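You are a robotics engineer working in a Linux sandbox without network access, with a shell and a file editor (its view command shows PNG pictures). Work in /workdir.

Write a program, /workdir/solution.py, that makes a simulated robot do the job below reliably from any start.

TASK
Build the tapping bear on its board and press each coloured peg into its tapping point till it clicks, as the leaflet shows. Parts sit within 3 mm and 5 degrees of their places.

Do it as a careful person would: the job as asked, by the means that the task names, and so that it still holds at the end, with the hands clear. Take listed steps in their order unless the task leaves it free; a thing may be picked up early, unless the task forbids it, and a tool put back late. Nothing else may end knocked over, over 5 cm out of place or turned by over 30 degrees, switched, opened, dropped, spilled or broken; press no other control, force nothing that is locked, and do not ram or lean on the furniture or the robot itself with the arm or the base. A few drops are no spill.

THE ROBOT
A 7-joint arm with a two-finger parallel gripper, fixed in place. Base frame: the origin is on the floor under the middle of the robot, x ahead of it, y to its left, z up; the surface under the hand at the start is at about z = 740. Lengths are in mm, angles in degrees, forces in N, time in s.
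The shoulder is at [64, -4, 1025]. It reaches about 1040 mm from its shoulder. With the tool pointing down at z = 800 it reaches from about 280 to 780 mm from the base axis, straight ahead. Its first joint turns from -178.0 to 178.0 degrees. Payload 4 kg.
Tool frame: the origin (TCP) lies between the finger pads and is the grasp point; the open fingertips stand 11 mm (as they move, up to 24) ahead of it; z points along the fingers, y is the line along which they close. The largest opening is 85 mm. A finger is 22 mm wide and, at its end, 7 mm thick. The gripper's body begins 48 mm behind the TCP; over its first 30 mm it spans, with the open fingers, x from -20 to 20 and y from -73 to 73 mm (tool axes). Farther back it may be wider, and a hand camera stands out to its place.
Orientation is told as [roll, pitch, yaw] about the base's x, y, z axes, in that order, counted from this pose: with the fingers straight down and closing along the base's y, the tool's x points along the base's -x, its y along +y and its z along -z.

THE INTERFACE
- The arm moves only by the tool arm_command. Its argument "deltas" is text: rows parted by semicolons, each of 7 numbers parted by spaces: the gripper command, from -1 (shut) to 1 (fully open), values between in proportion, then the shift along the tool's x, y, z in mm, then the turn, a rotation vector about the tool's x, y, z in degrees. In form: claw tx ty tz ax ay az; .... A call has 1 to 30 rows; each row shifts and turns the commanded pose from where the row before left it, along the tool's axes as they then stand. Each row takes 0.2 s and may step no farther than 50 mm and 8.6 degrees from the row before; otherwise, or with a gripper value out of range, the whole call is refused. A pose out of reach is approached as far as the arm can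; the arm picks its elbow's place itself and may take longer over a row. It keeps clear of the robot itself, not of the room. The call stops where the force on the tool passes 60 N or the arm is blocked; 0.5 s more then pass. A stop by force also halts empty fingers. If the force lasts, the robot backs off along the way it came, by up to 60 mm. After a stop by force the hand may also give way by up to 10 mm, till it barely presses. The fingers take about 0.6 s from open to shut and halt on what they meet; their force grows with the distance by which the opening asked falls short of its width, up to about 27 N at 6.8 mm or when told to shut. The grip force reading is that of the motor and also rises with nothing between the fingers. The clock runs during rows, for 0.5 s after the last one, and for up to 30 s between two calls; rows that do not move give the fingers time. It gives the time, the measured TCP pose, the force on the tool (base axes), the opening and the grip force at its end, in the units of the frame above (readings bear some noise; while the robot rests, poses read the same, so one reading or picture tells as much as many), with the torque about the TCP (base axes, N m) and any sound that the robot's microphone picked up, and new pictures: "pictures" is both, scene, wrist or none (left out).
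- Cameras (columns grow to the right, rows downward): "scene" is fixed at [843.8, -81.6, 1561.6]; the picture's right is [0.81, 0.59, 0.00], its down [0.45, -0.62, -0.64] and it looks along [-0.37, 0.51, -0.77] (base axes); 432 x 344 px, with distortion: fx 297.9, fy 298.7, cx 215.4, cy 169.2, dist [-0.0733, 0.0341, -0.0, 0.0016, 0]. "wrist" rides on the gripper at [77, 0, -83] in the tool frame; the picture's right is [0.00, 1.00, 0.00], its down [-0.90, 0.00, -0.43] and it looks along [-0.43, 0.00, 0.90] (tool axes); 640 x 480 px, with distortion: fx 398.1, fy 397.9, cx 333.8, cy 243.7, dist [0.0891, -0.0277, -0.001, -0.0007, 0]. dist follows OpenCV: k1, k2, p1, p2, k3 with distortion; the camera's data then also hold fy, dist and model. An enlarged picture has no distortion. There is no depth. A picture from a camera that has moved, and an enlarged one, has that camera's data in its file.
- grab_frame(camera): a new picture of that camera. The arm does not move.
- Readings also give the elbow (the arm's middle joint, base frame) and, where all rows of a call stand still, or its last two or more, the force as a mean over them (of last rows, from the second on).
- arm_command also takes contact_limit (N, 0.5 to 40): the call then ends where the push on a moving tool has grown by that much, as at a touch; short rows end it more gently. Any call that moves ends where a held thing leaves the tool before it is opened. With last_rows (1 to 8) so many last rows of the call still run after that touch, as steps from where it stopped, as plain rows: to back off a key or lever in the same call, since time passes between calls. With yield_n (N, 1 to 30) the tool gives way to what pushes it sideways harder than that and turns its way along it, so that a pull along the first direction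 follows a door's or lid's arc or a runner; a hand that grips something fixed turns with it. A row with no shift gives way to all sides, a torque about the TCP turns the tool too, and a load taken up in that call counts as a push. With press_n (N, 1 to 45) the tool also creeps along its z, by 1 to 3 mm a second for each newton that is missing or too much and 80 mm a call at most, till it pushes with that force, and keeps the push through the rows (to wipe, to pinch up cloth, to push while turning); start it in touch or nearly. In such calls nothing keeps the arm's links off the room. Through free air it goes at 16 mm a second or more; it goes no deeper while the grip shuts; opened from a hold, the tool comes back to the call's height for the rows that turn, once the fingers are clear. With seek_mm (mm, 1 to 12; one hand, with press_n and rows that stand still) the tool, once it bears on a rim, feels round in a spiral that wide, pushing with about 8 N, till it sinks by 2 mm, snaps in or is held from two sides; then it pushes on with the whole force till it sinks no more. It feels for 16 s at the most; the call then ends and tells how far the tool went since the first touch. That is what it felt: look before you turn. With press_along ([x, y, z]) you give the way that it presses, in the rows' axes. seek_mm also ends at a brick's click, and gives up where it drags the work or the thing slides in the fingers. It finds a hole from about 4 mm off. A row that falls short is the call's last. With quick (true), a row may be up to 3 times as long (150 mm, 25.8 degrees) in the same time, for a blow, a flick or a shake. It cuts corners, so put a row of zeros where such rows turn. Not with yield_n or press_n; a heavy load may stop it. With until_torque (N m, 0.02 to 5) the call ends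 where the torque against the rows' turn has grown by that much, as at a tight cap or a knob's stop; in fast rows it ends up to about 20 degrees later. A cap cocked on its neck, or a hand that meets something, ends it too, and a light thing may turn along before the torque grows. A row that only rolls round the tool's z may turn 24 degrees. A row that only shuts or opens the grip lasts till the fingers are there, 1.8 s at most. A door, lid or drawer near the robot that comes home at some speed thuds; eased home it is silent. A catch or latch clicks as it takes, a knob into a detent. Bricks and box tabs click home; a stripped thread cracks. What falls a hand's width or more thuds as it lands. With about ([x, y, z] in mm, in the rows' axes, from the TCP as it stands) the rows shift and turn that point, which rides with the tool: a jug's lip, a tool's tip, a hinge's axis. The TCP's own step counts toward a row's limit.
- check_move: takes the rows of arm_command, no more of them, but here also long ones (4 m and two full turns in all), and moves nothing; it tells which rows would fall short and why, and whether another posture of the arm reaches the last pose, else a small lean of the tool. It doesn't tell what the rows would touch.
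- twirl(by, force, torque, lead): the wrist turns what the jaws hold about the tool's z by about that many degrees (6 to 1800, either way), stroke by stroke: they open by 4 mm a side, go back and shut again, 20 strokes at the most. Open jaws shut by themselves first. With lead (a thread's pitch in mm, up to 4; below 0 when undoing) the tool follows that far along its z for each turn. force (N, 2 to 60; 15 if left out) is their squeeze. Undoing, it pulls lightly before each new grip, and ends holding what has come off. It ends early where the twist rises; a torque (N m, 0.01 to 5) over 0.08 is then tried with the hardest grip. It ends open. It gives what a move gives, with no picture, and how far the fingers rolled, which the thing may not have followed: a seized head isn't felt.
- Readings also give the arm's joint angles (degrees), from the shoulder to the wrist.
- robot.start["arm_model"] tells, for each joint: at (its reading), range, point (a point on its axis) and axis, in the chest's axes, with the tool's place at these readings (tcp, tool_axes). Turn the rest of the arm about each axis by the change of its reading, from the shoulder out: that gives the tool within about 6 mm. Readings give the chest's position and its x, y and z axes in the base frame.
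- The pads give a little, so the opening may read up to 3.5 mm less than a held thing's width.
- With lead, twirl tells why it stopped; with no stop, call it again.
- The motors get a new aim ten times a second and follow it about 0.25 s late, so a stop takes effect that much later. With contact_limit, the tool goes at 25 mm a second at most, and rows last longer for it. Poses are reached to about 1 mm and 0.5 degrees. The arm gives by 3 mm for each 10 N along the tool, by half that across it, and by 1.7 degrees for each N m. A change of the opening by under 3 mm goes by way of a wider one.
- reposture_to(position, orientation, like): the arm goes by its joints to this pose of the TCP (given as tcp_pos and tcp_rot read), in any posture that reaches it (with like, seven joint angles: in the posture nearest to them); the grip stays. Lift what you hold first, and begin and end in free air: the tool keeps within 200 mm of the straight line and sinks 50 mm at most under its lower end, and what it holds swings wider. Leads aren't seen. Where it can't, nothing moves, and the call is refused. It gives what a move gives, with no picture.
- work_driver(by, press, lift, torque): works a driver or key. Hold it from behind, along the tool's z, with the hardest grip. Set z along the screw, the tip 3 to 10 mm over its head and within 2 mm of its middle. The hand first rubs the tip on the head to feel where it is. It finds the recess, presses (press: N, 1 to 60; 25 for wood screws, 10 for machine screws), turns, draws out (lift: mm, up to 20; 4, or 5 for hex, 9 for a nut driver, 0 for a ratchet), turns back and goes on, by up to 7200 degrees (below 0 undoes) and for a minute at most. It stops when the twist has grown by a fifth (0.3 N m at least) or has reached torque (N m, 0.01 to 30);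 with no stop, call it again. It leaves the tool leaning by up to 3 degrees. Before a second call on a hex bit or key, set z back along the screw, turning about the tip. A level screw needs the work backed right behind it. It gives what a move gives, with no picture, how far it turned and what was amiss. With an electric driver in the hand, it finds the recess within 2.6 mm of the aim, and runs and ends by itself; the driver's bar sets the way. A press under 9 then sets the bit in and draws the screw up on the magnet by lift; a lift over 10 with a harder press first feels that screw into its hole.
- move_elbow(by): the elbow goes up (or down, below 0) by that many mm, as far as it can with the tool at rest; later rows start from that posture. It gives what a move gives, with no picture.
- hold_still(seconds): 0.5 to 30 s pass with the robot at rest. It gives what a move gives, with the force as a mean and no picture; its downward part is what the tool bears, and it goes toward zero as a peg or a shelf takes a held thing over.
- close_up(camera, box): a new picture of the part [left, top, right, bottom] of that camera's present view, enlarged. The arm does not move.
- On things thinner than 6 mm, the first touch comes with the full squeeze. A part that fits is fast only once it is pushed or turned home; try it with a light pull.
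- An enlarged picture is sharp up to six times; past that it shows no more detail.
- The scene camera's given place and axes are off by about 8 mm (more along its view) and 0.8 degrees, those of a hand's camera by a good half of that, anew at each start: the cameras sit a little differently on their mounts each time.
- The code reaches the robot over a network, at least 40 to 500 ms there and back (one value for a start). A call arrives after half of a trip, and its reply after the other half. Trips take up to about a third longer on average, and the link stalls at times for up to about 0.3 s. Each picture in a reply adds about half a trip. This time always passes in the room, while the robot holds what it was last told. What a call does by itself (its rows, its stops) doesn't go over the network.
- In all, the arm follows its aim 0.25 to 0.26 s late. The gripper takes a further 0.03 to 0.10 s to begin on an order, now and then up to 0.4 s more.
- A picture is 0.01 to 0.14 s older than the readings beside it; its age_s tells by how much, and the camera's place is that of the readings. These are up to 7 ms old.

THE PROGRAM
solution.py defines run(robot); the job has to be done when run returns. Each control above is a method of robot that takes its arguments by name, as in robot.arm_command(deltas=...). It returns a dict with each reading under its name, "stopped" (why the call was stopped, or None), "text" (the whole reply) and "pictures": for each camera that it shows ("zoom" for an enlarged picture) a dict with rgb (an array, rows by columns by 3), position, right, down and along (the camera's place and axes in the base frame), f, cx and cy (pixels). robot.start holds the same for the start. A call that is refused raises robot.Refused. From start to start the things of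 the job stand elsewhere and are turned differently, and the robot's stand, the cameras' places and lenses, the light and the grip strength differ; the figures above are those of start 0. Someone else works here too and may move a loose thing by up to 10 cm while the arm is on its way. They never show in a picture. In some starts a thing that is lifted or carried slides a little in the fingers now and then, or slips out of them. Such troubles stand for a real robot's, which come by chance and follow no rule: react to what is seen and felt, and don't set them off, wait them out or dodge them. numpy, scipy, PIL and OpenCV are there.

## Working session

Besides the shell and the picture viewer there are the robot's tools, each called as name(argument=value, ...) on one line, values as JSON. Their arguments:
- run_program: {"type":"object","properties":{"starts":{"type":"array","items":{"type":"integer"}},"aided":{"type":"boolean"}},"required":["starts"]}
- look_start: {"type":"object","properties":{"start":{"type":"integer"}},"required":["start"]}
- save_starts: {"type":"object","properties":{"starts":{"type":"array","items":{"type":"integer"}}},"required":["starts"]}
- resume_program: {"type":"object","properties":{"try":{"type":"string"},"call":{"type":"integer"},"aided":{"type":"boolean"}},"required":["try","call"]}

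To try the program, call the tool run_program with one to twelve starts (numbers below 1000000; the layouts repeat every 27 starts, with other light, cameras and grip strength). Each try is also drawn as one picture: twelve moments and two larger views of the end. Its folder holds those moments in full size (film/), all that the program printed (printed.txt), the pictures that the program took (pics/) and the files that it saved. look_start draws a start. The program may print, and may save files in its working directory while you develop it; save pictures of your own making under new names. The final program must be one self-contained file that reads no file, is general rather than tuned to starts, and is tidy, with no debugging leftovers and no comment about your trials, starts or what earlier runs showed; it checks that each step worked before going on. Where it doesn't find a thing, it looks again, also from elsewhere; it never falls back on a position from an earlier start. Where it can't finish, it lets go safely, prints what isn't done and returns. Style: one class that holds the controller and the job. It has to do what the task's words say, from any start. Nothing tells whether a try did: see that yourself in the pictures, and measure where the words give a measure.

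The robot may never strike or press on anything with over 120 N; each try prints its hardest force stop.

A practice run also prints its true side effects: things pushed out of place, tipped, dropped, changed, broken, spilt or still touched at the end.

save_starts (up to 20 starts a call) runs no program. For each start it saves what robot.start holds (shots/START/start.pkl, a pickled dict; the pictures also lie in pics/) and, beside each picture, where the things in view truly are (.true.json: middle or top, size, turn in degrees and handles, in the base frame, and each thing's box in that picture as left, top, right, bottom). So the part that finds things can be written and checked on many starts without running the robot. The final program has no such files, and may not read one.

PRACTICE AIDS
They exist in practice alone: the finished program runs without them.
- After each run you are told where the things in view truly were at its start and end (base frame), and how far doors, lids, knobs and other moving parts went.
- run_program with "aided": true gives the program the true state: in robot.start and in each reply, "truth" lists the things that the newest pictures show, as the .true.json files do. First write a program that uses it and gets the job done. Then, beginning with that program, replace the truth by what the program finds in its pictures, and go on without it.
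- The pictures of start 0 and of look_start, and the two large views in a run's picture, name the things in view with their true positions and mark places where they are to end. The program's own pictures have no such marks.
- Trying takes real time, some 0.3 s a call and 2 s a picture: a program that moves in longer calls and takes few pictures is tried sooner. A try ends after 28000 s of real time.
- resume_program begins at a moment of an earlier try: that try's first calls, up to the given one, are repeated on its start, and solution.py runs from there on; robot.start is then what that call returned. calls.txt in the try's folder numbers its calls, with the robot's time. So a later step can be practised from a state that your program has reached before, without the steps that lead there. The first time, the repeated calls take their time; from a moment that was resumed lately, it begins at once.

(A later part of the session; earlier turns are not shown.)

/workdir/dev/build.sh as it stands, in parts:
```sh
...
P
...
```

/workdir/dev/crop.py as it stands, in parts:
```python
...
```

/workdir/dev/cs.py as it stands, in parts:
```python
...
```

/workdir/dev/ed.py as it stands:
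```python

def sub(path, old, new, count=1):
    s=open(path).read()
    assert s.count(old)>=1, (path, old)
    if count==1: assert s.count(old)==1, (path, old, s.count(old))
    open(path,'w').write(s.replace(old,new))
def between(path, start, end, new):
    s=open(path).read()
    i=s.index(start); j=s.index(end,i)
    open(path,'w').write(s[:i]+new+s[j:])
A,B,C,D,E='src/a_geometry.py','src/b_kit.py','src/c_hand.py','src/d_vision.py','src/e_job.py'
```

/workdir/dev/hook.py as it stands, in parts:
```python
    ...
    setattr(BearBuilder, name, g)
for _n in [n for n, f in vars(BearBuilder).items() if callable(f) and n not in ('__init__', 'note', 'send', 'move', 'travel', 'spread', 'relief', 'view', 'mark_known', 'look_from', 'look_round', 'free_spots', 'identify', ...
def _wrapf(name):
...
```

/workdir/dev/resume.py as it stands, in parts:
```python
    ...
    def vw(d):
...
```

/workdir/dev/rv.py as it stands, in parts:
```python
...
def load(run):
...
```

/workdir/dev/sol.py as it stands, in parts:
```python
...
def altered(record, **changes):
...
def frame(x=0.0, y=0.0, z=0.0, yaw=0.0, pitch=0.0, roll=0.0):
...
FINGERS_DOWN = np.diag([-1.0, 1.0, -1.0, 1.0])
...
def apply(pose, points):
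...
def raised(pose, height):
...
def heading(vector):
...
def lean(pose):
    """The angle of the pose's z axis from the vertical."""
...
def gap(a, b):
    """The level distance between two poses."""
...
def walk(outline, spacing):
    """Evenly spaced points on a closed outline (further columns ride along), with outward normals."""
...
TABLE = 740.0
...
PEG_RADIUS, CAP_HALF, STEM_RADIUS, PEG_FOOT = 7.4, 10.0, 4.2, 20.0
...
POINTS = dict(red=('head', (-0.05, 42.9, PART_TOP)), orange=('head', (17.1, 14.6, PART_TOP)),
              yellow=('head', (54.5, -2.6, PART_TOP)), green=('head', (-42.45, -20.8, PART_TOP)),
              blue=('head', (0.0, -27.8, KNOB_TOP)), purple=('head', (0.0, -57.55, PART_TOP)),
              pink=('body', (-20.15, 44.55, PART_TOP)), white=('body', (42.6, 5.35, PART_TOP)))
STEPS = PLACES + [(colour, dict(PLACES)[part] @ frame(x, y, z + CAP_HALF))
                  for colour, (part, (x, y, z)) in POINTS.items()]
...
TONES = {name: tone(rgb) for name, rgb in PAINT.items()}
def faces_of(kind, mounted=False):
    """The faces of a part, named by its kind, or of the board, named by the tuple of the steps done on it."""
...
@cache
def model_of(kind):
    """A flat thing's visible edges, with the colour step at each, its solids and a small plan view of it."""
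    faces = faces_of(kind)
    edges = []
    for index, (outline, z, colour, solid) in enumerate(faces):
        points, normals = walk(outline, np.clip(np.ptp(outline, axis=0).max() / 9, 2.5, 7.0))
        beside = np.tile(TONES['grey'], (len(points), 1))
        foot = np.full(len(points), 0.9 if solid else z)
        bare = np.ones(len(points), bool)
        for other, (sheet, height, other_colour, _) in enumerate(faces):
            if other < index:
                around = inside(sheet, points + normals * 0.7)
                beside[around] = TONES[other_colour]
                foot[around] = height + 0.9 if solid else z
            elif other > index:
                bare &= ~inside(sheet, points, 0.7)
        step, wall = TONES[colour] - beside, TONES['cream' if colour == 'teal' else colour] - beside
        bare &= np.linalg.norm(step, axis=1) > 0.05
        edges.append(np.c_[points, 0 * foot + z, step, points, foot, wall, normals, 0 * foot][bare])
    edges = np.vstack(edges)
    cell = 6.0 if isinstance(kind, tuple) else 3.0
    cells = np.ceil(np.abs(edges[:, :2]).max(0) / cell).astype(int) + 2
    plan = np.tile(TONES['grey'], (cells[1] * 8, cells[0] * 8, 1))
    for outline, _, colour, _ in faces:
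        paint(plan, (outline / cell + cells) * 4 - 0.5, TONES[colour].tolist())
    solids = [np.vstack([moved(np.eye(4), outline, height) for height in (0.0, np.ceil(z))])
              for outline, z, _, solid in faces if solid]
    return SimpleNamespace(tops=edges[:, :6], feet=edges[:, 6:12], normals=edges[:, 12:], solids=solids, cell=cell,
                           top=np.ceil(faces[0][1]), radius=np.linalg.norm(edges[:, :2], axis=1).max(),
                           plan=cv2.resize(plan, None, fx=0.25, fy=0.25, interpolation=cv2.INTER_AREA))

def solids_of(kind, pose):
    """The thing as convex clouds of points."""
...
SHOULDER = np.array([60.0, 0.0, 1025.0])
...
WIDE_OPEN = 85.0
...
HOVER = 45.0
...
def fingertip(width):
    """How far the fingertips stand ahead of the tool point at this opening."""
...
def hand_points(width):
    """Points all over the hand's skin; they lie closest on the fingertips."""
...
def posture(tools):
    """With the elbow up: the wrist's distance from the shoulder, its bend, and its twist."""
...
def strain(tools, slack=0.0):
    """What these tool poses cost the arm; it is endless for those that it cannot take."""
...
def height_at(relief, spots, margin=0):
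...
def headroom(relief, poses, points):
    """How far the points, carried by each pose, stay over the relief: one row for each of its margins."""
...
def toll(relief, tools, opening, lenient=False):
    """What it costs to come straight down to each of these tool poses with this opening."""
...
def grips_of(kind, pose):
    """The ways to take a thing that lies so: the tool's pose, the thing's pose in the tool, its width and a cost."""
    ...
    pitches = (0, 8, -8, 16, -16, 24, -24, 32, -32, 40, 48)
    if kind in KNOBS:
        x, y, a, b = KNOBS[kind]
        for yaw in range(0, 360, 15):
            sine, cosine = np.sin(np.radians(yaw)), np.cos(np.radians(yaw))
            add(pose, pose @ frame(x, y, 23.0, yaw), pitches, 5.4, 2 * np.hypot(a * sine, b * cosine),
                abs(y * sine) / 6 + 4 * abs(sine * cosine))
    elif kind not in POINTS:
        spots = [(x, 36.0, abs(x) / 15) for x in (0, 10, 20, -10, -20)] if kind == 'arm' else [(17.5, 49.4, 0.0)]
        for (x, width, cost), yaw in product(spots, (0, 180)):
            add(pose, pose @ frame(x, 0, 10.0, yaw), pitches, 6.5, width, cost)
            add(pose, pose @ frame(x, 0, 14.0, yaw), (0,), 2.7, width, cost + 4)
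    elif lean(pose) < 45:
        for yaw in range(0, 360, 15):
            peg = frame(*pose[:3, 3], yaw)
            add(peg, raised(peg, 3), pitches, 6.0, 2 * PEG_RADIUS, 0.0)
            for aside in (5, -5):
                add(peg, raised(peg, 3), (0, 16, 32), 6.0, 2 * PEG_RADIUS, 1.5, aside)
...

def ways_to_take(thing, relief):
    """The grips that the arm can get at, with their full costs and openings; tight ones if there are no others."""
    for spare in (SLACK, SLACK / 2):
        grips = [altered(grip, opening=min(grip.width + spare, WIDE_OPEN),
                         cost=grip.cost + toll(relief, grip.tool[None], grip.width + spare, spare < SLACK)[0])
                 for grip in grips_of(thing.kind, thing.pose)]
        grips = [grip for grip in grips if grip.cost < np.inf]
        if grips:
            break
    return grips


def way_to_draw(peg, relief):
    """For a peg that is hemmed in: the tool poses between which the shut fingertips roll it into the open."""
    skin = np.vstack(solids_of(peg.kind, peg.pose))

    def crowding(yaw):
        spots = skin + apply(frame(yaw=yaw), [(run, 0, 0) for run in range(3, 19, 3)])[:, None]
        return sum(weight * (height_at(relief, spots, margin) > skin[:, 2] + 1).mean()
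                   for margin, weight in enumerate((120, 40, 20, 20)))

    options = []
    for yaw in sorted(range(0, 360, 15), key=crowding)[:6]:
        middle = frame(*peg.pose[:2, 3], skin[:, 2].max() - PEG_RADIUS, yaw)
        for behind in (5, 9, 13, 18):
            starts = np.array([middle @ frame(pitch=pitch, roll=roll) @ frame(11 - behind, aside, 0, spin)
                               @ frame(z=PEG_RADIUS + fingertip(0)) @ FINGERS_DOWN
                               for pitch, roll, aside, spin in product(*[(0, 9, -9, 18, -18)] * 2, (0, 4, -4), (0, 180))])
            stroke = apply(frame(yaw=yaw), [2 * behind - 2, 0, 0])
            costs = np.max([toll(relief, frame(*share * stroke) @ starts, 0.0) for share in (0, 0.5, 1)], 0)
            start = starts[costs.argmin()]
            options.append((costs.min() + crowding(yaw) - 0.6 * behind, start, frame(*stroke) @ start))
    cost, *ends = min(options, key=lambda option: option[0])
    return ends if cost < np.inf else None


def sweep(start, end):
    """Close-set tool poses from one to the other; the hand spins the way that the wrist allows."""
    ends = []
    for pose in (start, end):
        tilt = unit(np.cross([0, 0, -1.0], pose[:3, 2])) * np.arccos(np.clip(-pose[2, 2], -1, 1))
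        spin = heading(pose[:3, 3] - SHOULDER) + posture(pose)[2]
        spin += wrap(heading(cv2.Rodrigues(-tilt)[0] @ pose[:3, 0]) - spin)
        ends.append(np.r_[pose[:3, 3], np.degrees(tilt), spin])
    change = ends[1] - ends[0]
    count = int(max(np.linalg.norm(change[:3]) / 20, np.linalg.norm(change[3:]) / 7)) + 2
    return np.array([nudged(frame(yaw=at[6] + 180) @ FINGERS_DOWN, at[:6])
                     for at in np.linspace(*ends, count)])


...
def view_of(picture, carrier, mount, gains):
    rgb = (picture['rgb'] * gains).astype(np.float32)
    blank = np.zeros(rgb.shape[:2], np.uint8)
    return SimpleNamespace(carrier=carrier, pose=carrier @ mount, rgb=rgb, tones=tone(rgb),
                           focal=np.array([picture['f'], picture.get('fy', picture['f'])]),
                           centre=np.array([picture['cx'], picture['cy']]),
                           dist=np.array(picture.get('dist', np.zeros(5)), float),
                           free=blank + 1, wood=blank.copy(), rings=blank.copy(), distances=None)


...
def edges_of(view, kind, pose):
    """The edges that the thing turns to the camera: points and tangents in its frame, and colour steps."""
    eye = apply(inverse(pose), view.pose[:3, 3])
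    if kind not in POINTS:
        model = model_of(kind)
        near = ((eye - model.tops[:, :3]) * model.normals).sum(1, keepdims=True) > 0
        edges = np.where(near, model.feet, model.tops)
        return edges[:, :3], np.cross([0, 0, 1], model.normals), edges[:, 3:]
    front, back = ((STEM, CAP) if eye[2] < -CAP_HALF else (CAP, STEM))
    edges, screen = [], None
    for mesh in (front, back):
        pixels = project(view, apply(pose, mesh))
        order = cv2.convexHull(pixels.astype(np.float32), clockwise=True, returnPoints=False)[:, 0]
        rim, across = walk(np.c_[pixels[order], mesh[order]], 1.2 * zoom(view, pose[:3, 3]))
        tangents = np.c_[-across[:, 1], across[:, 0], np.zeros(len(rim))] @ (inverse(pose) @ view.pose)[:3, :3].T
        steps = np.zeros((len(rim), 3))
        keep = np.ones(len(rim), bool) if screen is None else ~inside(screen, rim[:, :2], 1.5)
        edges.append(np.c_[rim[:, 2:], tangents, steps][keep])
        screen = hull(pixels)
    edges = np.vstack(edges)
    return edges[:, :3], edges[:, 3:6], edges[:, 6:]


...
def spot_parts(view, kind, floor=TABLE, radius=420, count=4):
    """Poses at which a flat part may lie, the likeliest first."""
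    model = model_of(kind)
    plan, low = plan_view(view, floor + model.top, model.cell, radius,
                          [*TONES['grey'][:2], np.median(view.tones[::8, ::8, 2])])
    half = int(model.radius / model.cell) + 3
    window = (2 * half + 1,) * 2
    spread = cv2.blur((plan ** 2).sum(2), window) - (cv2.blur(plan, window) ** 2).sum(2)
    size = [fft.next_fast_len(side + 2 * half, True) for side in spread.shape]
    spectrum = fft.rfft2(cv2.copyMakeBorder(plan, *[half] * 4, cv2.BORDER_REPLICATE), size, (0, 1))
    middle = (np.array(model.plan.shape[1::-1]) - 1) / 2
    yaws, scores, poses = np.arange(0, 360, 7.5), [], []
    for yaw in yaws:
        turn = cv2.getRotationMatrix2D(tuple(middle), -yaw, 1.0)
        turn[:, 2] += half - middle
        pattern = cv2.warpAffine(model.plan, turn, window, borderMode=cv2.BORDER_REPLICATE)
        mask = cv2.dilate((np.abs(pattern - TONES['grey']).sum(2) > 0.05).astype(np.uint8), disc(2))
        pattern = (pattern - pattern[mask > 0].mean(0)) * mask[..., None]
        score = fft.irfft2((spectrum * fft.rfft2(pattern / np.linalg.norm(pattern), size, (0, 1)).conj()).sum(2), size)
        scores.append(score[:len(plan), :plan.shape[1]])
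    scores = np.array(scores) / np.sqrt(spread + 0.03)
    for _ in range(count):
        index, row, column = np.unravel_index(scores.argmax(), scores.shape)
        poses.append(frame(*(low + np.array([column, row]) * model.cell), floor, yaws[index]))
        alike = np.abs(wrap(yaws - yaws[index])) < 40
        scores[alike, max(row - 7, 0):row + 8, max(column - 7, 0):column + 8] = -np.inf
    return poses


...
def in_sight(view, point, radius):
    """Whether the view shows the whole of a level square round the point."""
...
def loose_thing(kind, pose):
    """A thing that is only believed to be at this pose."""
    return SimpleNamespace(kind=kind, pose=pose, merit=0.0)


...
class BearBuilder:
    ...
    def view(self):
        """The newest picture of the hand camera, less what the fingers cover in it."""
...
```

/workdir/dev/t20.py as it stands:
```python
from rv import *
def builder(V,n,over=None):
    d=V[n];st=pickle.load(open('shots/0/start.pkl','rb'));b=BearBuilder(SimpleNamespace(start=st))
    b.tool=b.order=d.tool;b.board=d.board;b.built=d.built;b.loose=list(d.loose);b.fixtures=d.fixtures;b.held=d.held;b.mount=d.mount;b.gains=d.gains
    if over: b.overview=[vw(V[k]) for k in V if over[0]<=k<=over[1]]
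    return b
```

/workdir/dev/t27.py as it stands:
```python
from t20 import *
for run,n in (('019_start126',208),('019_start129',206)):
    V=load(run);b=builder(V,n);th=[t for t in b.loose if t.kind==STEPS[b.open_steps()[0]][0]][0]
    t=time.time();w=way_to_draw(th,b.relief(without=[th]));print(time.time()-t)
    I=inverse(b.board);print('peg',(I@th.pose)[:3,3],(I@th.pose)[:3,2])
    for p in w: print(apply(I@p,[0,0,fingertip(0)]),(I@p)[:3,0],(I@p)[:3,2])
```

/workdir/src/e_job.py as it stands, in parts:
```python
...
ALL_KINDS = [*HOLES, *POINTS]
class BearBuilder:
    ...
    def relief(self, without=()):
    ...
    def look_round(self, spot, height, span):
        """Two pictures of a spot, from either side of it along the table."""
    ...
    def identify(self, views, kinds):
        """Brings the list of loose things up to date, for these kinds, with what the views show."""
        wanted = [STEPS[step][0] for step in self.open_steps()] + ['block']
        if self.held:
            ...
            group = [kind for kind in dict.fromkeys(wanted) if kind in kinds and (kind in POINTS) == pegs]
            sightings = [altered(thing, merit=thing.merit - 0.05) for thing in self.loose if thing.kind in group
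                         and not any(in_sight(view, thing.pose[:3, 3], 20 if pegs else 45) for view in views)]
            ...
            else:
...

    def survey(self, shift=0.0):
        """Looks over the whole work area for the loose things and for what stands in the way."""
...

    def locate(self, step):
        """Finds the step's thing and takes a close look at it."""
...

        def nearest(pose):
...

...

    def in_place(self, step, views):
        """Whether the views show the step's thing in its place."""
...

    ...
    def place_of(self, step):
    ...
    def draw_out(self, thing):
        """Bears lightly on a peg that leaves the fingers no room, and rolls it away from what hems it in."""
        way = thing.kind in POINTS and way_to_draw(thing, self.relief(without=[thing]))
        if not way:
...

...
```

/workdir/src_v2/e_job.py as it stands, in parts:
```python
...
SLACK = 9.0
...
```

View /workdir/dev/m1.png

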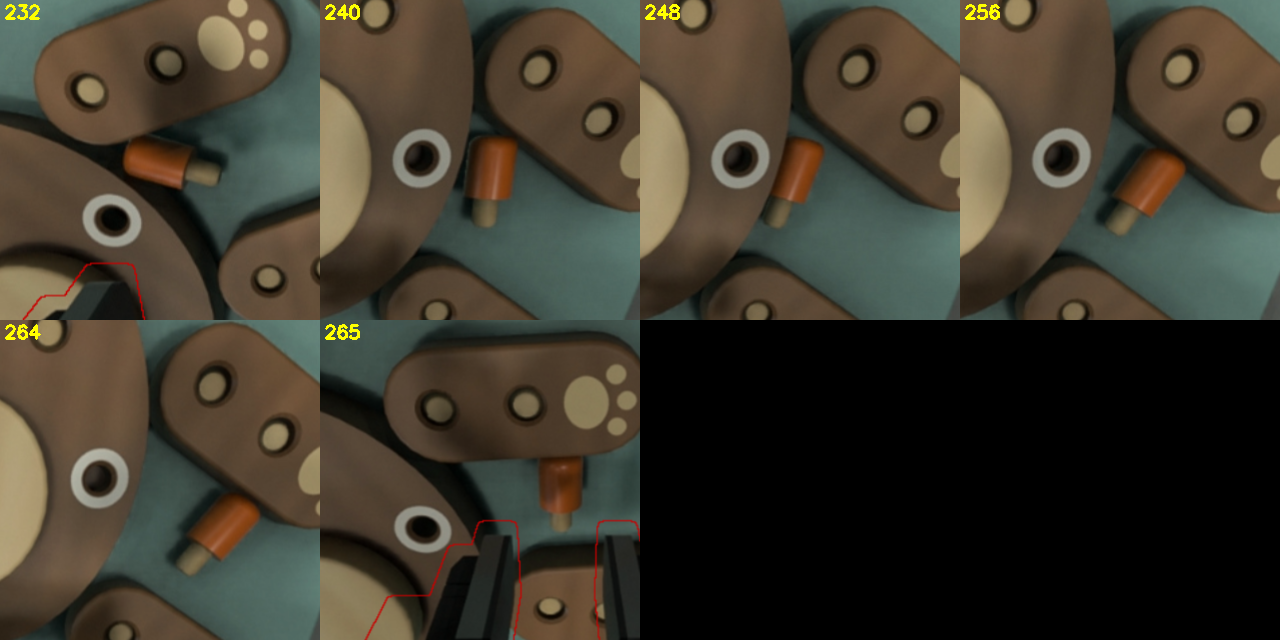

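```bash
cd /workdir; python - <<'P'
exec(open('dev/ed.py').read())
between(C,'def ways_to_take(','def way_to_draw(','''def ways_to_take(thing, relief):
    """The grips that the arm can get at, with their full costs and openings; tight ones if there are no others."""
    for spare in (SLACK, SLACK / 2):
        grips = [altered(grip, opening=min(grip.width + spare, WIDE_OPEN),
                         cost=grip.cost + max(toll(relief, grip.tool[None], width, spare < SLACK)[0]
                                              for width in (grip.width + spare, grip.width)))
                 for grip in grips_of(thing.kind, thing.pose)]
        grips = [grip for grip in grips if grip.cost < np.inf]
        if grips:
            break
    return grips


''')
between(C,'def way_to_draw(','def sweep(','''def way_to_draw(peg, relief, inland):
    """For a peg that is hemmed in: the tool poses between which the shut fingertips roll it into the open.

    On the table it is rolled no farther than sideways from the inland heading, for the edge may be near.
    """
    skin = np.vstack(solids_of(peg.kind, peg.pose))

    def crowding(yaw):
        spots = skin + apply(frame(yaw=yaw), [(run, 0, 0) for run in range(3, 19, 3)])[:, None]
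        return sum(weight * (height_at(relief, spots, margin) > skin[:, 2] + 1).mean()
                   for margin, weight in enumerate((120, 40, 20, 20)))

    options = []
    yaws = inland + (np.arange(0, 360, 15) if skin[:, 2].min() > TABLE + 5 else np.arange(-90, 91, 15))
    for yaw, behind in product(sorted(yaws, key=crowding)[:6], (5, 9, 13, 18)):
        middle = frame(*peg.pose[:2, 3], skin[:, 2].max() - PEG_RADIUS, yaw)
        starts = np.array([middle @ frame(pitch=pitch, roll=roll)
                           @ frame(11 - behind, aside, PEG_RADIUS + fingertip(0), spin) @ FINGERS_DOWN
                           for pitch, roll, aside, spin in product(*[range(-18, 19, 9)] * 2, (0, 4, -4), (0, 180))])
        stroke = apply(frame(yaw=yaw), [2 * behind - 2, 0, 0])
        costs = np.max([toll(relief, frame(*share * stroke) @ starts, 0.0) for share in (0, 0.5, 1)], 0)
        start = starts[costs.argmin()]
        options.append((costs.min() + crowding(yaw) - 0.6 * behind, start, frame(*stroke) @ start))
    cost, *ends = min(options, key=lambda option: option[0])
    return ends if cost < np.inf else None


''')
sub(E,"way_to_draw(thing, self.relief(without=[thing]))","way_to_draw(thing, self.relief(without=[thing]), heading(self.board[:, 1]))")
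sub(E,"altered(thing, merit=thing.merit - 0.05) for thing","altered(thing, merit=min(thing.merit, 0.62), support=0.0) for thing")
sub(D,"return SimpleNamespace(kind=kind, pose=pose, merit=0.0)","return SimpleNamespace(kind=kind, pose=pose, merit=0.0, support=0.0)")
between(E,'    def locate(self, step):','    def in_place(','''    def nearest(self, kind, pose):
        return min((thing for thing in self.loose if thing.kind == kind),
                   key=lambda thing: gap(thing.pose, pose), default=None)

    def inspect(self, thing):
        """Looks closely at where a thing is thought to be, and gives what of its kind is plainly there or nearby."""
        kind, views = thing.kind, []
        for span in (70, 25):
            views += self.look_round(thing.pose[:3, 3], 200 if kind in POINTS else 260, span)
            self.identify(views, ALL_KINDS if self.wary else [kind])
            found = self.nearest(kind, thing.pose)
            if found and found.merit > 0.7 and sum(in_sight(view, found.pose[:3, 3], 14) for view in views) > 1:
                break
        if found and gap(found.pose, thing.pose) < 160:
            # White stands out little from the table, so a clean outline is proof enough of it.
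            if found.support > 0.75 and kind == 'white' or found.support > 0 and found.merit > 0.6:
                return found
        return None

    def locate(self, step):
        """Finds the step's thing: where it was last known or, failing that, anywhere in the work area."""
        kind, place = STEPS[step][0], self.place_of(step)
        self.decoys = []
        for shift in (None, 0.0, 70.0):
            if shift is not None:
                self.wary = True
                self.survey(shift)
            thing = self.nearest(kind, place)
            for _ in range(3):
                if not thing:
                    break
                found = self.inspect(thing)
                if found and gap(found.pose, thing.pose) < 30:
                    return found
                if not found and shift is not None:
                    self.decoys.append(thing)
                    self.identify(self.overview, [kind])
                    found = self.nearest(kind, place)
                thing = found
        raise RuntimeError(f'the {kind} is not to be seen')

''')
P
dev/build.sh hook; sed -i "s/'spot_board', 'rise', 'fit_board')/'spot_board', 'rise', 'fit_board', 'nearest')/" dev/hook.py; grep -n "support" src/e_job.py
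```

```text
199:        return max(fits, key=lambda found: found.support * min(found.share, 0.6))
216:                if found.support > 0.6:
238:            sightings = [altered(thing, merit=min(thing.merit, 0.62), support=0.0) for thing in self.loose if thing.kind in group
280:            if found.support > 0.75 and kind == 'white' or found.support > 0 and found.merit > 0.6:
313:        return (found.support > 0.5 and np.linalg.norm(off[:2, 3]) < 4 and abs(off[2, 3]) < 5
319:        found = max((self.spot_board(view, 450, FLAT) for view in views), key=lambda found: found.support)
321:        if found.support > 0.5 and (gap(found.pose, self.board) > 2 or turn_between(found.pose, self.board) > 1):
414:        if found.support < 0.45:
506:        self.aimed = (found.support, found.share, (found.pose @ inverse(place) @ goal - goal)[:3, 3])
507:        if found.support < 0.4 and found.share > 0:
```

```bash
cd /workdir; python - <<'P'
exec(open('dev/ed.py').read())
sub(E,"altered(thing, merit=min(thing.merit, 0.62), support=0.0) for thing","altered(thing, merit=min(thing.merit, 0.75)) for thing")
sub(D,"return SimpleNamespace(kind=kind, pose=pose, merit=0.0, support=0.0)","return SimpleNamespace(kind=kind, pose=pose, merit=0.0)")
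between(E,'    def inspect(self, thing):','    def locate(','''    def inspect(self, thing):
        """Looks closely at where a thing is thought to be, and gives what of its kind is plainly there or nearby."""
        kind, views = thing.kind, []
        for span in (70, 25):
            views += self.look_round(thing.pose[:3, 3], 200 if kind in POINTS else 260, span)
            self.loose = [other for other in self.loose if other is not thing]
            self.identify(views, ALL_KINDS if self.wary else [kind])
            found = self.nearest(kind, thing.pose)
            if found and found.merit > 0.7 and sum(in_sight(view, found.pose[:3, 3], 14) for view in views) > 1:
                break
        # White stands out little from the table, so a clean outline is proof enough of it.
        plain = found and (found.merit > 0.6 or kind == 'white' and found.support > 0.75)
        return found if plain and gap(found.pose, thing.pose) < 160 else None

''')
sub(E,'''        way = thing.kind in POINTS and way_to_draw(thing, self.relief(without=[thing]), heading(self.board[:, 1]))
''','''        way = thing.kind in POINTS and way_to_draw(thing, self.relief(without=[thing]), heading(self.board[:, 1]))
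''')
P
dev/build.sh camp "(2,0,0)"; sed -i 's/b.relief(without=\[th\]))/b.relief(without=[th]),heading(b.board[:,1]))/' dev/t27.py; python dev/t27.py
```

```text
0.8893654346466064
peg [58.7  16.21 21.4 ] [-0.55 -0.84  0.  ]
[54.17 10.85 29.8 ] [ 0.95  0.26 -0.16] [-0.15 -0.04 -0.99]
[87.01 19.65 29.8 ] [ 0.95  0.26 -0.16] [-0.15 -0.04 -0.99]
0.8617339134216309
peg [ 65.9  -54.49  21.4 ] [-0.97 -0.25  0.  ]
[ 63.61 -50.57  30.51] [-0.67  0.67  0.31] [-0.33  0.11 -0.94]
[ 87.65 -74.61  30.51] [-0.67  0.67  0.31] [-0.33  0.11 -0.94]
```

run_program(starts=[134,135,137], aided=true)

```text
start 134: the program ran to its end; ended at 1126 s after 339 calls; force stops 0; side effects: none; picture: runs/022_start134/film.png
truly, at the start (base frame, mm): bear board middle [445.0, 431.0, 754.0], turned -45.0 degrees; bear body middle [737.0, 349.0, 754.0], turned 147.0 degrees; bear head middle [370.0, 709.0, 754.0], turned -141.0 degrees; bear arm middle [704.0, 175.0, 748.0], turned -151.0 degrees; bear arm middle [264.0, 603.0, 748.0], turned 120.0 degrees; bear leg middle [201.0, 479.0, 748.0], turned 174.0 degrees; bear leg middle [146.0, 577.0, 748.0], turned -57.0 degrees; red peg middle [589.0, 65.0, 755.0], turned 88.0 degrees; orange peg middle [525.0, 103.0, 755.0], turned 84.0 degrees; yellow peg middle [587.0, 249.0, 755.0], turned -15.0 degrees; green peg middle [646.0, 262.0, 755.0], turned -81.0 degrees; blue peg middle [632.0, 196.0, 755.0], turned -164.0 degrees; purple peg middle [489.0, 136.0, 755.0], turned -170.0 degrees; pink peg middle [638.0, 45.0, 755.0], turned -47.0 degrees; white peg middle [608.0, 303.0, 755.0], turned 3.0 degrees; peg block middle [534.0, 173.0, 748.0], turned -45.0 degrees
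truly, at the end (base frame, mm): bear board middle [445.0, 431.0, 754.0], turned -45.0 degrees; bear body middle [406.0, 391.0, 768.0], turned -45.0 degrees; bear head middle [498.0, 484.0, 768.0], turned -45.0 degrees; bear arm middle [360.0, 475.0, 762.0], turned 160.0 degrees; bear arm middle [490.0, 345.0, 762.0], turned -70.0 degrees; bear leg middle [421.0, 293.0, 762.0], turned -80.0 degrees; bear leg middle [532.0, 393.0, 770.0], turned 169.0 degrees; red peg middle [589.0, 65.0, 755.0], turned 88.0 degrees; orange peg middle [525.0, 103.0, 755.0], turned 84.0 degrees; yellow peg middle [587.0, 249.0, 755.0], turned -15.0 degrees; green peg middle [646.0, 262.0, 755.0], turned -81.0 degrees; blue peg middle [632.0, 196.0, 755.0], turned -164.0 degrees; purple peg middle [489.0, 136.0, 755.0], turned -170.0 degrees; pink peg middle [638.0, 45.0, 755.0], turned -47.0 degrees; white peg middle [608.0, 303.0, 755.0], turned 3.0 degrees; peg block middle [534.0, 173.0, 748.0], turned -45.0 degrees
GAVE UP leg
Not done: leg, red peg, orange peg, yellow peg, green peg, blue peg, purple peg, pink peg, white peg

start 135: the program ran to its end; ended at 1845 s after 434 calls; force stops 0; side effects: none; picture: runs/022_start135/film.png
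truly, at the start (base frame, mm): bear board middle [476.0, 464.0, 754.0], turned -41.0 degrees; bear body middle [788.0, 384.0, 754.0], turned -30.0 degrees; bear head middle [343.0, 730.0, 754.0], turned 158.0 degrees; bear arm middle [608.0, 299.0, 748.0], turned -26.0 degrees; bear arm middle [291.0, 578.0, 748.0], turned 138.0 degrees; bear leg middle [228.0, 519.0, 748.0], turned -128.0 degrees; bear leg middle [157.0, 625.0, 748.0], turned 91.0 degrees; red peg middle [650.0, 147.0, 755.0], turned -94.0 degrees; orange peg middle [641.0, 104.0, 755.0], turned -52.0 degrees; yellow peg middle [696.0, 257.0, 755.0], turned 5.0 degrees; green peg middle [491.0, 200.0, 755.0], turned 43.0 degrees; blue peg middle [665.0, 227.0, 755.0], turned -42.0 degrees; purple peg middle [514.0, 174.0, 755.0], turned 163.0 degrees; pink peg middle [635.0, 63.0, 755.0], turned -44.0 degrees; white peg middle [705.0, 148.0, 755.0], turned 161.0 degrees; peg block middle [569.0, 209.0, 748.0], turned -45.0 degrees
truly, at the end (base frame, mm): bear board middle [476.0, 464.0, 754.0], turned -41.0 degrees; bear body middle [438.0, 421.0, 768.0], turned -41.0 degrees; bear head middle [525.0, 520.0, 768.0], turned -41.0 degrees; bear arm middle [525.0, 381.0, 762.0], turned -66.0 degrees; bear arm middle [516.0, 535.0, 785.0], turned 163.0 degrees; bear leg middle [228.0, 519.0, 748.0], turned -128.0 degrees; red peg middle [650.0, 147.0, 755.0], turned -94.0 degrees; orange peg middle [641.0, 104.0, 755.0], turned -52.0 degrees; yellow peg middle [696.0, 257.0, 755.0], turned 5.0 degrees; green peg middle [491.0, 200.0, 755.0], turned 43.0 degrees; blue peg middle [665.0, 227.0, 755.0], turned -42.0 degrees; purple peg middle [514.0, 174.0, 755.0], turned 163.0 degrees; pink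 peg middle [635.0, 63.0, 755.0], turned -44.0 degrees; white peg middle [705.0, 148.0, 755.0], turned 161.0 degrees; blue plug middle [834.0, 200.0, 746.0], turned -45.0 degrees; blue palm pad middle [928.0, 295.0, 770.0], turned -45.0 degrees
GAVE UP arm
Not done: arm, leg, leg, red peg, orange peg, yellow peg, green peg, blue peg, purple peg, pink peg, white peg

start 137: the program ran to its end; ended at 2065 s after 521 calls; force stops 0; side effects: none; picture: runs/022_start137/film.png
truly, at the start (base frame, mm): bear board middle [516.0, 431.0, 754.0], turned -45.0 degrees; bear body middle [797.0, 281.0, 754.0], turned -64.0 degrees; bear head middle [419.0, 691.0, 754.0], turned -59.0 degrees; bear arm middle [687.0, 213.0, 748.0], turned -58.0 degrees; bear arm middle [321.0, 608.0, 748.0], turned 147.0 degrees; bear leg middle [289.0, 463.0, 748.0], turned 50.0 degrees; bear leg middle [201.0, 598.0, 748.0], turned 56.0 degrees; red peg middle [662.0, 306.0, 755.0], turned 173.0 degrees; orange peg middle [725.0, 81.0, 755.0], turned 145.0 degrees; yellow peg middle [732.0, 153.0, 755.0], turned 119.0 degrees; green peg middle [498.0, 173.0, 755.0], turned -120.0 degrees; blue peg middle [547.0, 167.0, 755.0], turned 0.0 degrees; purple peg middle [571.0, 103.0, 755.0], turned 118.0 degrees; pink peg middle [527.0, 215.0, 755.0], turned 49.0 degrees; white peg middle [441.0, 233.0, 755.0], turned -14.0 degrees; peg block middle [605.0, 173.0, 748.0], turned -45.0 degrees
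truly, at the end (base frame, mm): bear board middle [516.0, 431.0, 754.0], turned -45.0 degrees; bear body middle [476.0, 391.0, 768.0], turned -45.0 degrees; bear head middle [568.0, 484.0, 768.0], turned -45.0 degrees; bear arm middle [560.0, 345.0, 762.0], turned -70.0 degrees; bear arm middle [430.0, 476.0, 762.0], turned 160.0 degrees; bear leg middle [491.0, 293.0, 762.0], turned -80.0 degrees; bear leg middle [555.0, 415.0, 778.0], turned 173.0 degrees; red peg middle [662.0, 306.0, 755.0], turned 173.0 degrees; orange peg middle [725.0, 81.0, 755.0], turned 145.0 degrees; yellow peg middle [732.0, 153.0, 755.0], turned 119.0 degrees; green peg middle [498.0, 173.0, 755.0], turned -120.0 degrees; blue peg middle [547.0, 167.0, 755.0], turned 0.0 degrees; purple peg middle [571.0, 103.0, 755.0], turned 118.0 degrees; pink peg middle [527.0, 215.0, 755.0], turned 49.0 degrees; white peg middle [441.0, 233.0, 755.0], turned -14.0 degrees; blue plug middle [869.0, 165.0, 746.0], turned -45.0 degrees
GAVE UP leg
Not done: leg, red peg, orange peg, yellow peg, green peg, blue peg, purple peg, pink peg, white peg
```

```bash
cd /workdir; python dev/cs.py 022 all
```

```text
022_start134
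   #33 body (z27 l11 m.88)
   #44 body (z23 l8 m.86) (z0 l0 m.91) T#73:it_slipped_out_of_the_fi (z28 l10 m.86)
   #84 head (z27 l12 m.84) (z0 l0 m.95)
   #113 arm (z43 l2 m.74) T#123:it_slipped_out_of_the_fi survey (z0 l0 m.99)
   #148 arm (z29 l26 m.84) survey (z27 l35 m.83)
   #193 arm (z29 l22 m.82)
   #204 arm (z42 l2 m.83) (z0 l0 m.98)
   #233 leg survey (z31 l1 m.72)
   #259 leg (z26 l17 m.79) (z0 l0 m.93)
   #288 leg (z31 l2 m.80)
   #299 leg (z24 l21 m.82) DRAW#304 T#304:there_is_no_way_to_take_ (z23 l21 m.83) DRAW#307 T#307:there_is_no_way_to_take_ (z24 l21 m.82) DRAW#310 T#310:there_is_no_way_to_take_ (z23 l21 m.84) DRAW#313 T#313:there_is_no_way_to_take_ (z24 l21 m.83) DRAW#316 T#316:there_is_no_way_to_take_ (z23 l21 m.83) DRAW#319 T#319:there_is_no_way_
  drops 11
022_start135
   #28 body (z29 l1 m.88)
   #39 body (z28 l14 m.81) (z0 l0 m.93) T#63:the_head_is_no_longer_wh (z0 l0 m.89) put (z0 l0 m.87)
   #91 head (z27 l9 m.82)
   #102 head (z26 l7 m.84) (z0 l0 m.98)
   #131 arm (z37 l25 m.84)
   #142 arm (z14 l2 m.83) (z0 l0 m.99)
   #171 arm survey survey T#198:the_arm_is_not_to_be_see survey survey T#219:the_arm_is_not_to_be_see survey survey T#241:the_arm_is_not_to_be_see survey survey T#262:the_arm_is_not_to_be_see survey survey T#284:the_arm_is_not_to_be_see survey survey T#305:the_arm_is_not_to_be_see survey survey T#326:the_arm_is_not_to_be_see survey
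  drops 7
022_start137
   #28 body (z25 l9 m.76)
   #39 body (z28 l0 m.82) (z0 l0 m.92)
   #68 head (z24 l9 m.80)
   #79 head (z37 l13 m.80) (z0 l0 m.96)
   #108 arm (z32 l25 m.79)
   #119 arm (z27 l19 m.83) (z0 l0 m.98)
   #148 arm (z38 l14 m.74)
   #159 arm (z30 l4 m.83) (z0 l0 m.98) T#183:the_leg_is_no_longer_whe (z0 l0 m.99)
   #196 leg (z25 l26 m.82)
   #207 leg survey (z30 l3 m.72) (z0 l0 m.97) T#250:it_slipped_out_of_the_fi (z0 l0 m.99)
   #261 leg survey survey T#288:the_leg_is_not_to_be_see survey survey T#309:the_leg_is_not_to_be_see survey survey T#330:the_leg_is_not_to_be_see survey survey T#351:the_leg_is_not_to_be_see survey survey T#372:the_leg_is_not_to_be_see survey survey T#393:the_leg_is_not_to_be_see survey survey T#414:the_leg_is_not_to_be_see survey
  drops 11
```

```bash
cd /workdir; python dev/lg.py 022_start135 "DROP arm" 0 14 2 100 | grep "^#\|DROP"; python dev/lg.py 022_start137 "DROP leg" 0 14 2 100| grep "^#\|DROP";  python dev/crop.py 022_start134 532 393 770 80 303 304 306 307; cp dev/m1.png dev/m2.png; python dev/crop.py 022_start135 516 535 785 80 175 176 177 178; cp dev/m1.png dev/m3.png; python dev/crop.py 022_start137 555 415 778 80 265 266 267 268; python -c "
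import cv2,numpy as np
cv2.imwrite('dev/m1.png',np.vstack([cv2.imread(f'dev/m{i}.png') for i in (2,3,1)]))"
```

```text
DROP arm [-13.92  76.84  55.25]
# 172 arm 2  [515.4 530.8 821.5] [0.0 -0.6 -16.2] F [-0.13 -0.06 0.01] w 44.4
# 173 arm 4  [515.4 530.8 821.4] [0.0 -0.6 -16.2] F [0.07 0.08 0.05] w 44.4
! fit_in RuntimeError('DROPPED')
! mount_part RuntimeError('DROPPED')
! advance RuntimeError('DROPPED')
# 174 arm 4  [516.0 530.6 849.0] [-0.1 -0.6 -16.2] F [0.7 0.4 -0.3] w 0.2
# 175 arm 20  [543.3 460.3 892.2] [0.0 25.1 -136.2] F [0.1 -0.52 -0.09] w 85.2
# 176 arm 6  [442.8 548.2 892.8] [0.0 25.0 -125.0] F [-0.54 -0.16 0.24] w 85.2
# 177 arm 4  [475.2 520.4 893.3] [0.2 25.0 -128.5] F [0.13 0.06 0.24] w 85.2
# 178 arm 4  [511.5 489.3 891.9] [-0.1 25.3 -132.7] F [-0.03 -0.2 0.21] w 85.2
DROP leg [33.88 23.7  53.57]
# 262 arm 2  [539.2 427.8 817.5] [0.0 -1.0 -10.6] F [-0.09 -0.22 0.15] w 58.3
# 263 arm 4  [539.2 427.8 817.5] [0.0 -1.0 -10.6] F [-0.45 -0.14 0.07] w 58.3
! fit_in RuntimeError('DROPPED')
! mount_part RuntimeError('DROPPED')
! advance RuntimeError('DROPPED')
# 264 arm 4  [539.1 428.2 849.9] [0.0 -1.0 -10.5] F [-0.6 -0.2 0.3] w 0.0
# 265 arm 20  [478.4 441.4 895.7] [-0.4 20.1 -133.4] F [-0.21 0.08 0.2] w 85.2
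# 266 arm 6  [570.4 350.2 896.3] [-0.1 19.9 -145.2] F [0.31 0.04 0.17] w 85.2
# 267 arm 4  [540.6 379.2 896.3] [-0.1 19.9 -141.7] F [-0.23 0.24 -0.3] w 85.2
# 268 arm 4  [507.2 411.4 895.6] [-0.2 19.9 -137.3] F [0.0 0.44 0.04] w 85.2
```

View /workdir/dev/m1.png

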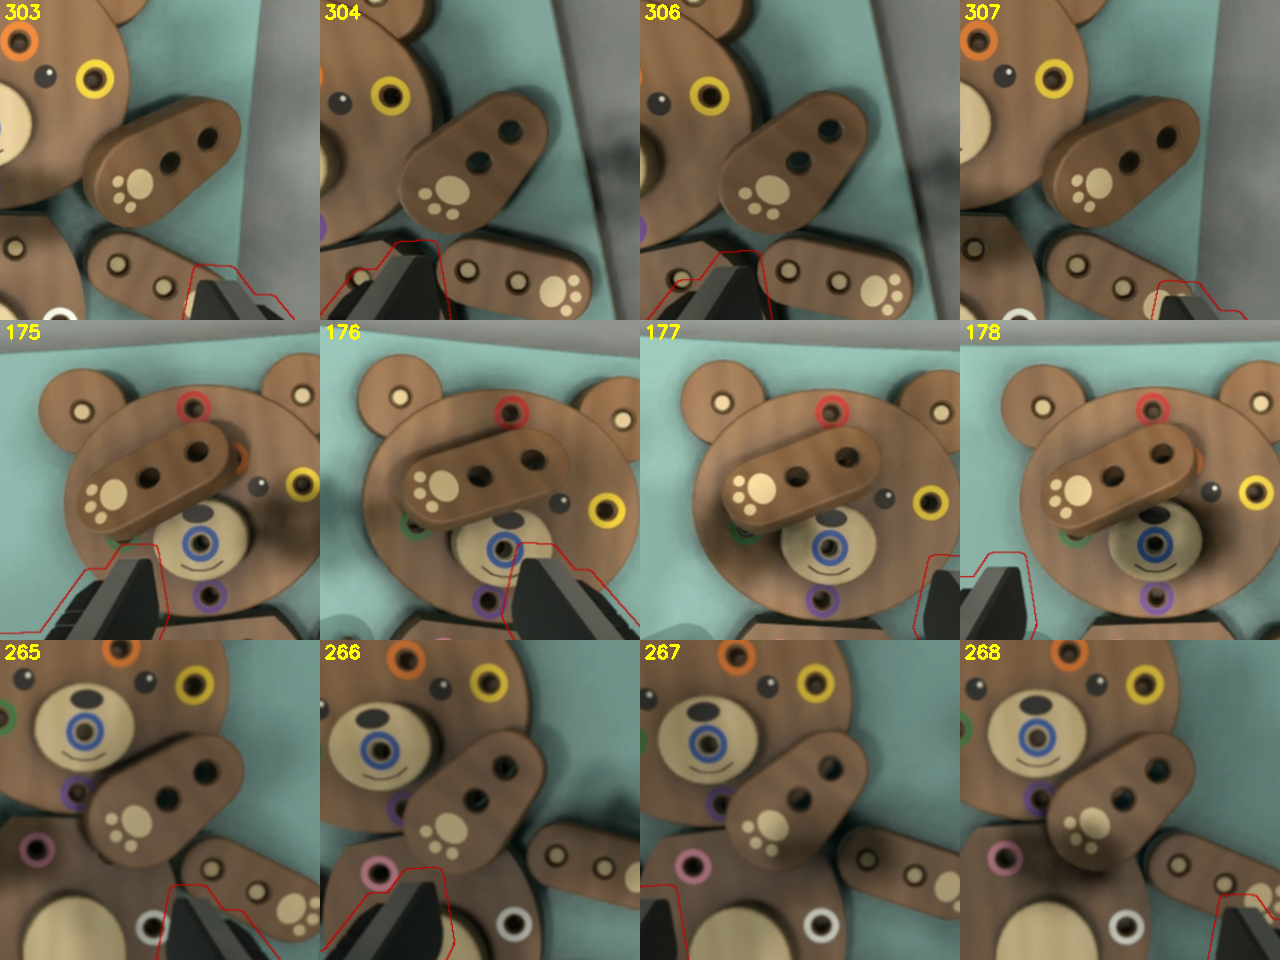

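```bash
cd /workdir; cat > dev/t29.py <<'P'
from t20 import *
V=load('022_start134');b=builder(V,306);th=[t for t in b.loose if t.kind=='leg'][0];rel=b.relief(without=[th])
print(th.pose,heading(th.pose[:3,3]-SHOULDER))
for g in grips_of('leg',th.pose):
    print(np.round(posture(g.tool)),round(float(lean(g.tool))),np.round(strain(g.tool),1),np.round(strain(raised(g.tool,HOVER)),1),headroom(rel,g.tool[None],hand_points(58))[:,0])
P
python dev/t29.py
```

```text
[[ -0.98  -0.22   0.05 531.84]
 [  0.18  -0.91  -0.36 396.12]
 [  0.12  -0.34   0.93 763.58]
 [  0.     0.     0.     1.  ]] 40.014409548253106
[550.  41. -20.] 159 0.1 0.2 [-10.9  -10.9  -11.44 -12.52]
[519.  30. -25.] 160 0.2 0.2 [-10.59 -10.59 -10.59 -10.59]
[583.  54. -18.] 155 0.1 0.1 [ -8.43  -8.43  -9.54 -11.75]
[491.  18. -36.] 158 2.6 1.5 [-10.84 -10.84 -10.84 -10.84]
[618.  66. -18.] 150 0.1 0.1 [ -6.23  -7.75  -9.4  -11.05]
[466.   9. -76.] 154 inf inf [-11.12 -11.12 -11.12 -11.12]
[652.  78. -19.] 143 0.1 0.1 [ -6.09  -6.09  -8.25 -12.57]
[ 447.  -12. -149.] 149 inf inf [ -7.77  -7.77 -11.44 -11.44]
[687.  91. -21.] 136 0.1 0.2 [ -4.57  -4.57  -7.2  -12.46]
[ 435.  -22. -171.] 142 inf inf [ -8.08  -8.08 -11.82 -11.82]
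[ 430.  -33. -180.] 136 inf inf [ -8.56  -8.56  -8.56 -12.23]
[550.  42. -21.] 159 0.1 0.2 [-3.63 -3.63 -4.17 -5.25]
[550.  41. 160.] 159 inf inf [-10.9  -10.9  -11.44 -12.52]
[583.  54. 162.] 155 inf inf [ -8.43  -8.43  -9.54 -11.75]
[519.  30. 155.] 160 inf 4.4 [-10.59 -10.59 -10.59 -10.59]
[618.  66. 162.] 150 inf inf [ -6.23  -7.75  -9.4  -11.05]
[491.  18. 144.] 158 6.2 4.6 [-10.84 -10.84 -10.84 -10.84]
[652.  78. 161.] 143 inf inf [ -6.09  -6.09  -8.25 -12.57]
[466.   9. 104.] 154 inf inf [-11.12 -11.12 -11.12 -11.12]
[687.  91. 159.] 136 inf inf [ -4.57  -4.57  -7.2  -12.46]
[447. -12.  31.] 149 inf inf [ -7.77  -7.77 -11.44 -11.44]
[720. 106. 154.] 129 inf inf [ -3.63  -6.25  -9.3  -12.35]
[752. 121. 144.] 122 inf inf [ -6.09  -6.09  -9.   -12.24]
[550.  42. 159.] 159 inf inf [-3.63 -3.63 -4.17 -5.25]
```

```bash
cd /workdir; python - <<'P'
exec(open('dev/ed.py').read())
sub(B,'''def model_of(kind):
    """A flat thing's visible edges, with the colour step at each, its solids and a small plan view of it."""''','''def model_of(kind, backdrop='grey'):
    """A flat thing's visible edges, with the colour step at each, its solids and a small plan view of it.

    Against a backdrop of its own colour, only its markings are left to be seen.
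    """''')
sub(B,"beside = np.tile(TONES['grey'], (len(points), 1))","beside = np.tile(TONES[backdrop], (len(points), 1))")
sub(B,"plan = np.tile(TONES['grey'], (cells[1] * 8, cells[0] * 8, 1))","plan = np.tile(TONES[backdrop], (cells[1] * 8, cells[0] * 8, 1))")
sub(D,"free=blank + 1, wood=blank.copy(), rings=blank.copy(), distances=None)","free=blank + 1, wood=blank.copy(), rings=blank.copy(), distances=None, backdrop='grey')")
sub(D,"        model = model_of(kind)\n        near","        model = model_of(kind, view.backdrop)\n        near")
sub(D,"    model = model_of(kind)\n    plan, low","    model = model_of(kind, view.backdrop)\n    plan, low")
sub(D,"np.abs(pattern - TONES['grey']).sum(2)","np.abs(pattern - TONES[view.backdrop]).sum(2)")
sub(C,"for x in (0, 10, 20, -10, -20)] if kind == 'arm' else [(17.5, 49.4, 0.0)]","for x in (0, 10, 20, -10, -20)] if kind == 'arm' else [\n            (17.5, 49.4, 0.0), (-12.0, 43.6, 8.0)]")
P
dev/build.sh hook; python - <<'P'
import sys;sys.path.insert(0,'/workdir/dev')
from sol import *
o=faces_of('leg')[0][0];p,_=walk(o,.2)
for x in (-5,-3,-1,1): print(x,2*np.abs(p[np.abs(p[:,0]-x)<.3,1]).max())
P
cat > dev/t30.py <<'P'
from t20 import *
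for run,ns,kind,c in (('022_start135',(175,176,177,178),'arm',(516,535,785)),('022_start137',(265,266,267,268),'leg',(555,415,778)),('022_start134',(303,304),'leg',(532,393,770))):
    V=load(run)
    for n in ns:
        v=altered(vw(V[n]),backdrop='brown');t=time.time()
        P=spot_parts(v,kind,TABLE+26,count=8)
        print(run,n,[f'{np.linalg.norm(p[:2,3]-c[:2]):.0f}/{heading(p[:,0]):.0f}' for p in P],round(time.time()-t,2))
P
python dev/t30.py; python dev/t29.py | awk 'NR>28'
```

```text
-5 42.42620978437357
-3 43.09457885301039
-1 43.762947921647225
1 44.43131699028405
022_start135 175 ['6/165', '39/45', '16/-150', '110/-98', '25/-142', '19/-83', '92/90', '41/150'] 0.53
022_start135 176 ['5/165', '61/-15', '22/-90', '36/82', '84/112', '109/-98', '29/30', '27/-15'] 0.23
022_start135 177 ['4/158', '37/75', '101/-67', '104/-22', '51/158', '107/23', '132/-112', '23/-90'] 0.22
022_start135 178 ['3/165', '42/-30', '38/60', '3/90', '37/180', '109/-98', '113/0', '37/135'] 0.14
022_start137 265 ['2/172', '70/-112', '80/98', '24/82', '23/-8', '42/-22', '110/98', '109/-158'] 0.12
022_start137 266 ['1/172', '24/82', '52/-112', '75/172', '87/45', '21/-15', '57/75', '60/120'] 0.12
022_start137 267 ['30/0', '2/172', '49/-120', '57/-158', '106/112', '65/-105', '21/98', '38/-165'] 0.11
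022_start137 268 ['57/180', '58/-135', '2/172', '40/45', '87/120', '23/-8', '23/82', '107/98'] 0.13
022_start134 303 ['87/90', '86/23', '0/172', '119/120', '119/-112', '158/105', '21/-8', '109/-38'] 0.07
022_start134 304 ['4/172', '107/-38', '125/-67', '112/-142', '25/-8', '100/98', '76/7', '81/98'] 0.07
[572.  45. -21.] 159 0.1 0.2 [0.19 0.19 0.19 0.19]
[540.  32. -24.] 160 0.2 0.2 [2.67 2.67 2.67 2.67]
[606.  57. -19.] 155 0.1 0.1 [0.37 0.37 0.37 0.37]
[510.  21. -34.] 158 2.1 1.0 [2.41 2.41 2.41 2.41]
[641.  70. -19.] 150 0.1 0.1 [0.49 0.49 0.49 0.49]
[484.  10. -64.] 154 inf 3.1 [2.1 2.1 2.1 2.1]
[677.  83. -20.] 143 0.1 0.2 [0.55 0.55 0.55 0.55]
[ 463.  -11. -139.] 149 inf inf [1.74 1.74 1.74 1.74]
[712.  98. -24.] 136 2.5 3.2 [0.59 0.59 0.59 0.59]
[ 448.  -21. -168.] 142 inf inf [1.3 1.3 1.3 1.3]
[ 441.  -32. -178.] 136 inf inf [0.81 0.81 0.81 0.81]
[572.  45. -21.] 159 0.1 0.2 [7.46 7.46 7.46 7.46]
[572.  45. 159.] 159 inf inf [0.19 0.19 0.19 0.19]
[606.  57. 161.] 155 inf inf [0.37 0.37 0.37 0.37]
[540.  32. 156.] 160 inf 4.5 [2.67 2.67 2.67 2.67]
[641.  70. 161.] 150 inf inf [0.49 0.49 0.49 0.49]
[510.  21. 146.] 158 5.9 4.4 [2.41 2.41 2.41 2.41]
[677.  83. 160.] 143 inf inf [0.55 0.55 0.55 0.55]
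[484.  10. 116.] 154 inf 4.3 [2.1 2.1 2.1 2.1]
[712.  98. 156.] 136 inf inf [0.59 0.59 0.59 0.59]
[463. -11.  41.] 149 inf inf [1.74 1.74 1.74 1.74]
[746. 117. 146.] 129 inf inf [0.62 0.62 0.62 0.62]
[778. 122. 145.] 122 inf inf [0.63 0.63 0.63 0.63]
[572.  45. 159.] 159 inf inf [7.46 7.46 7.46 7.46]
```

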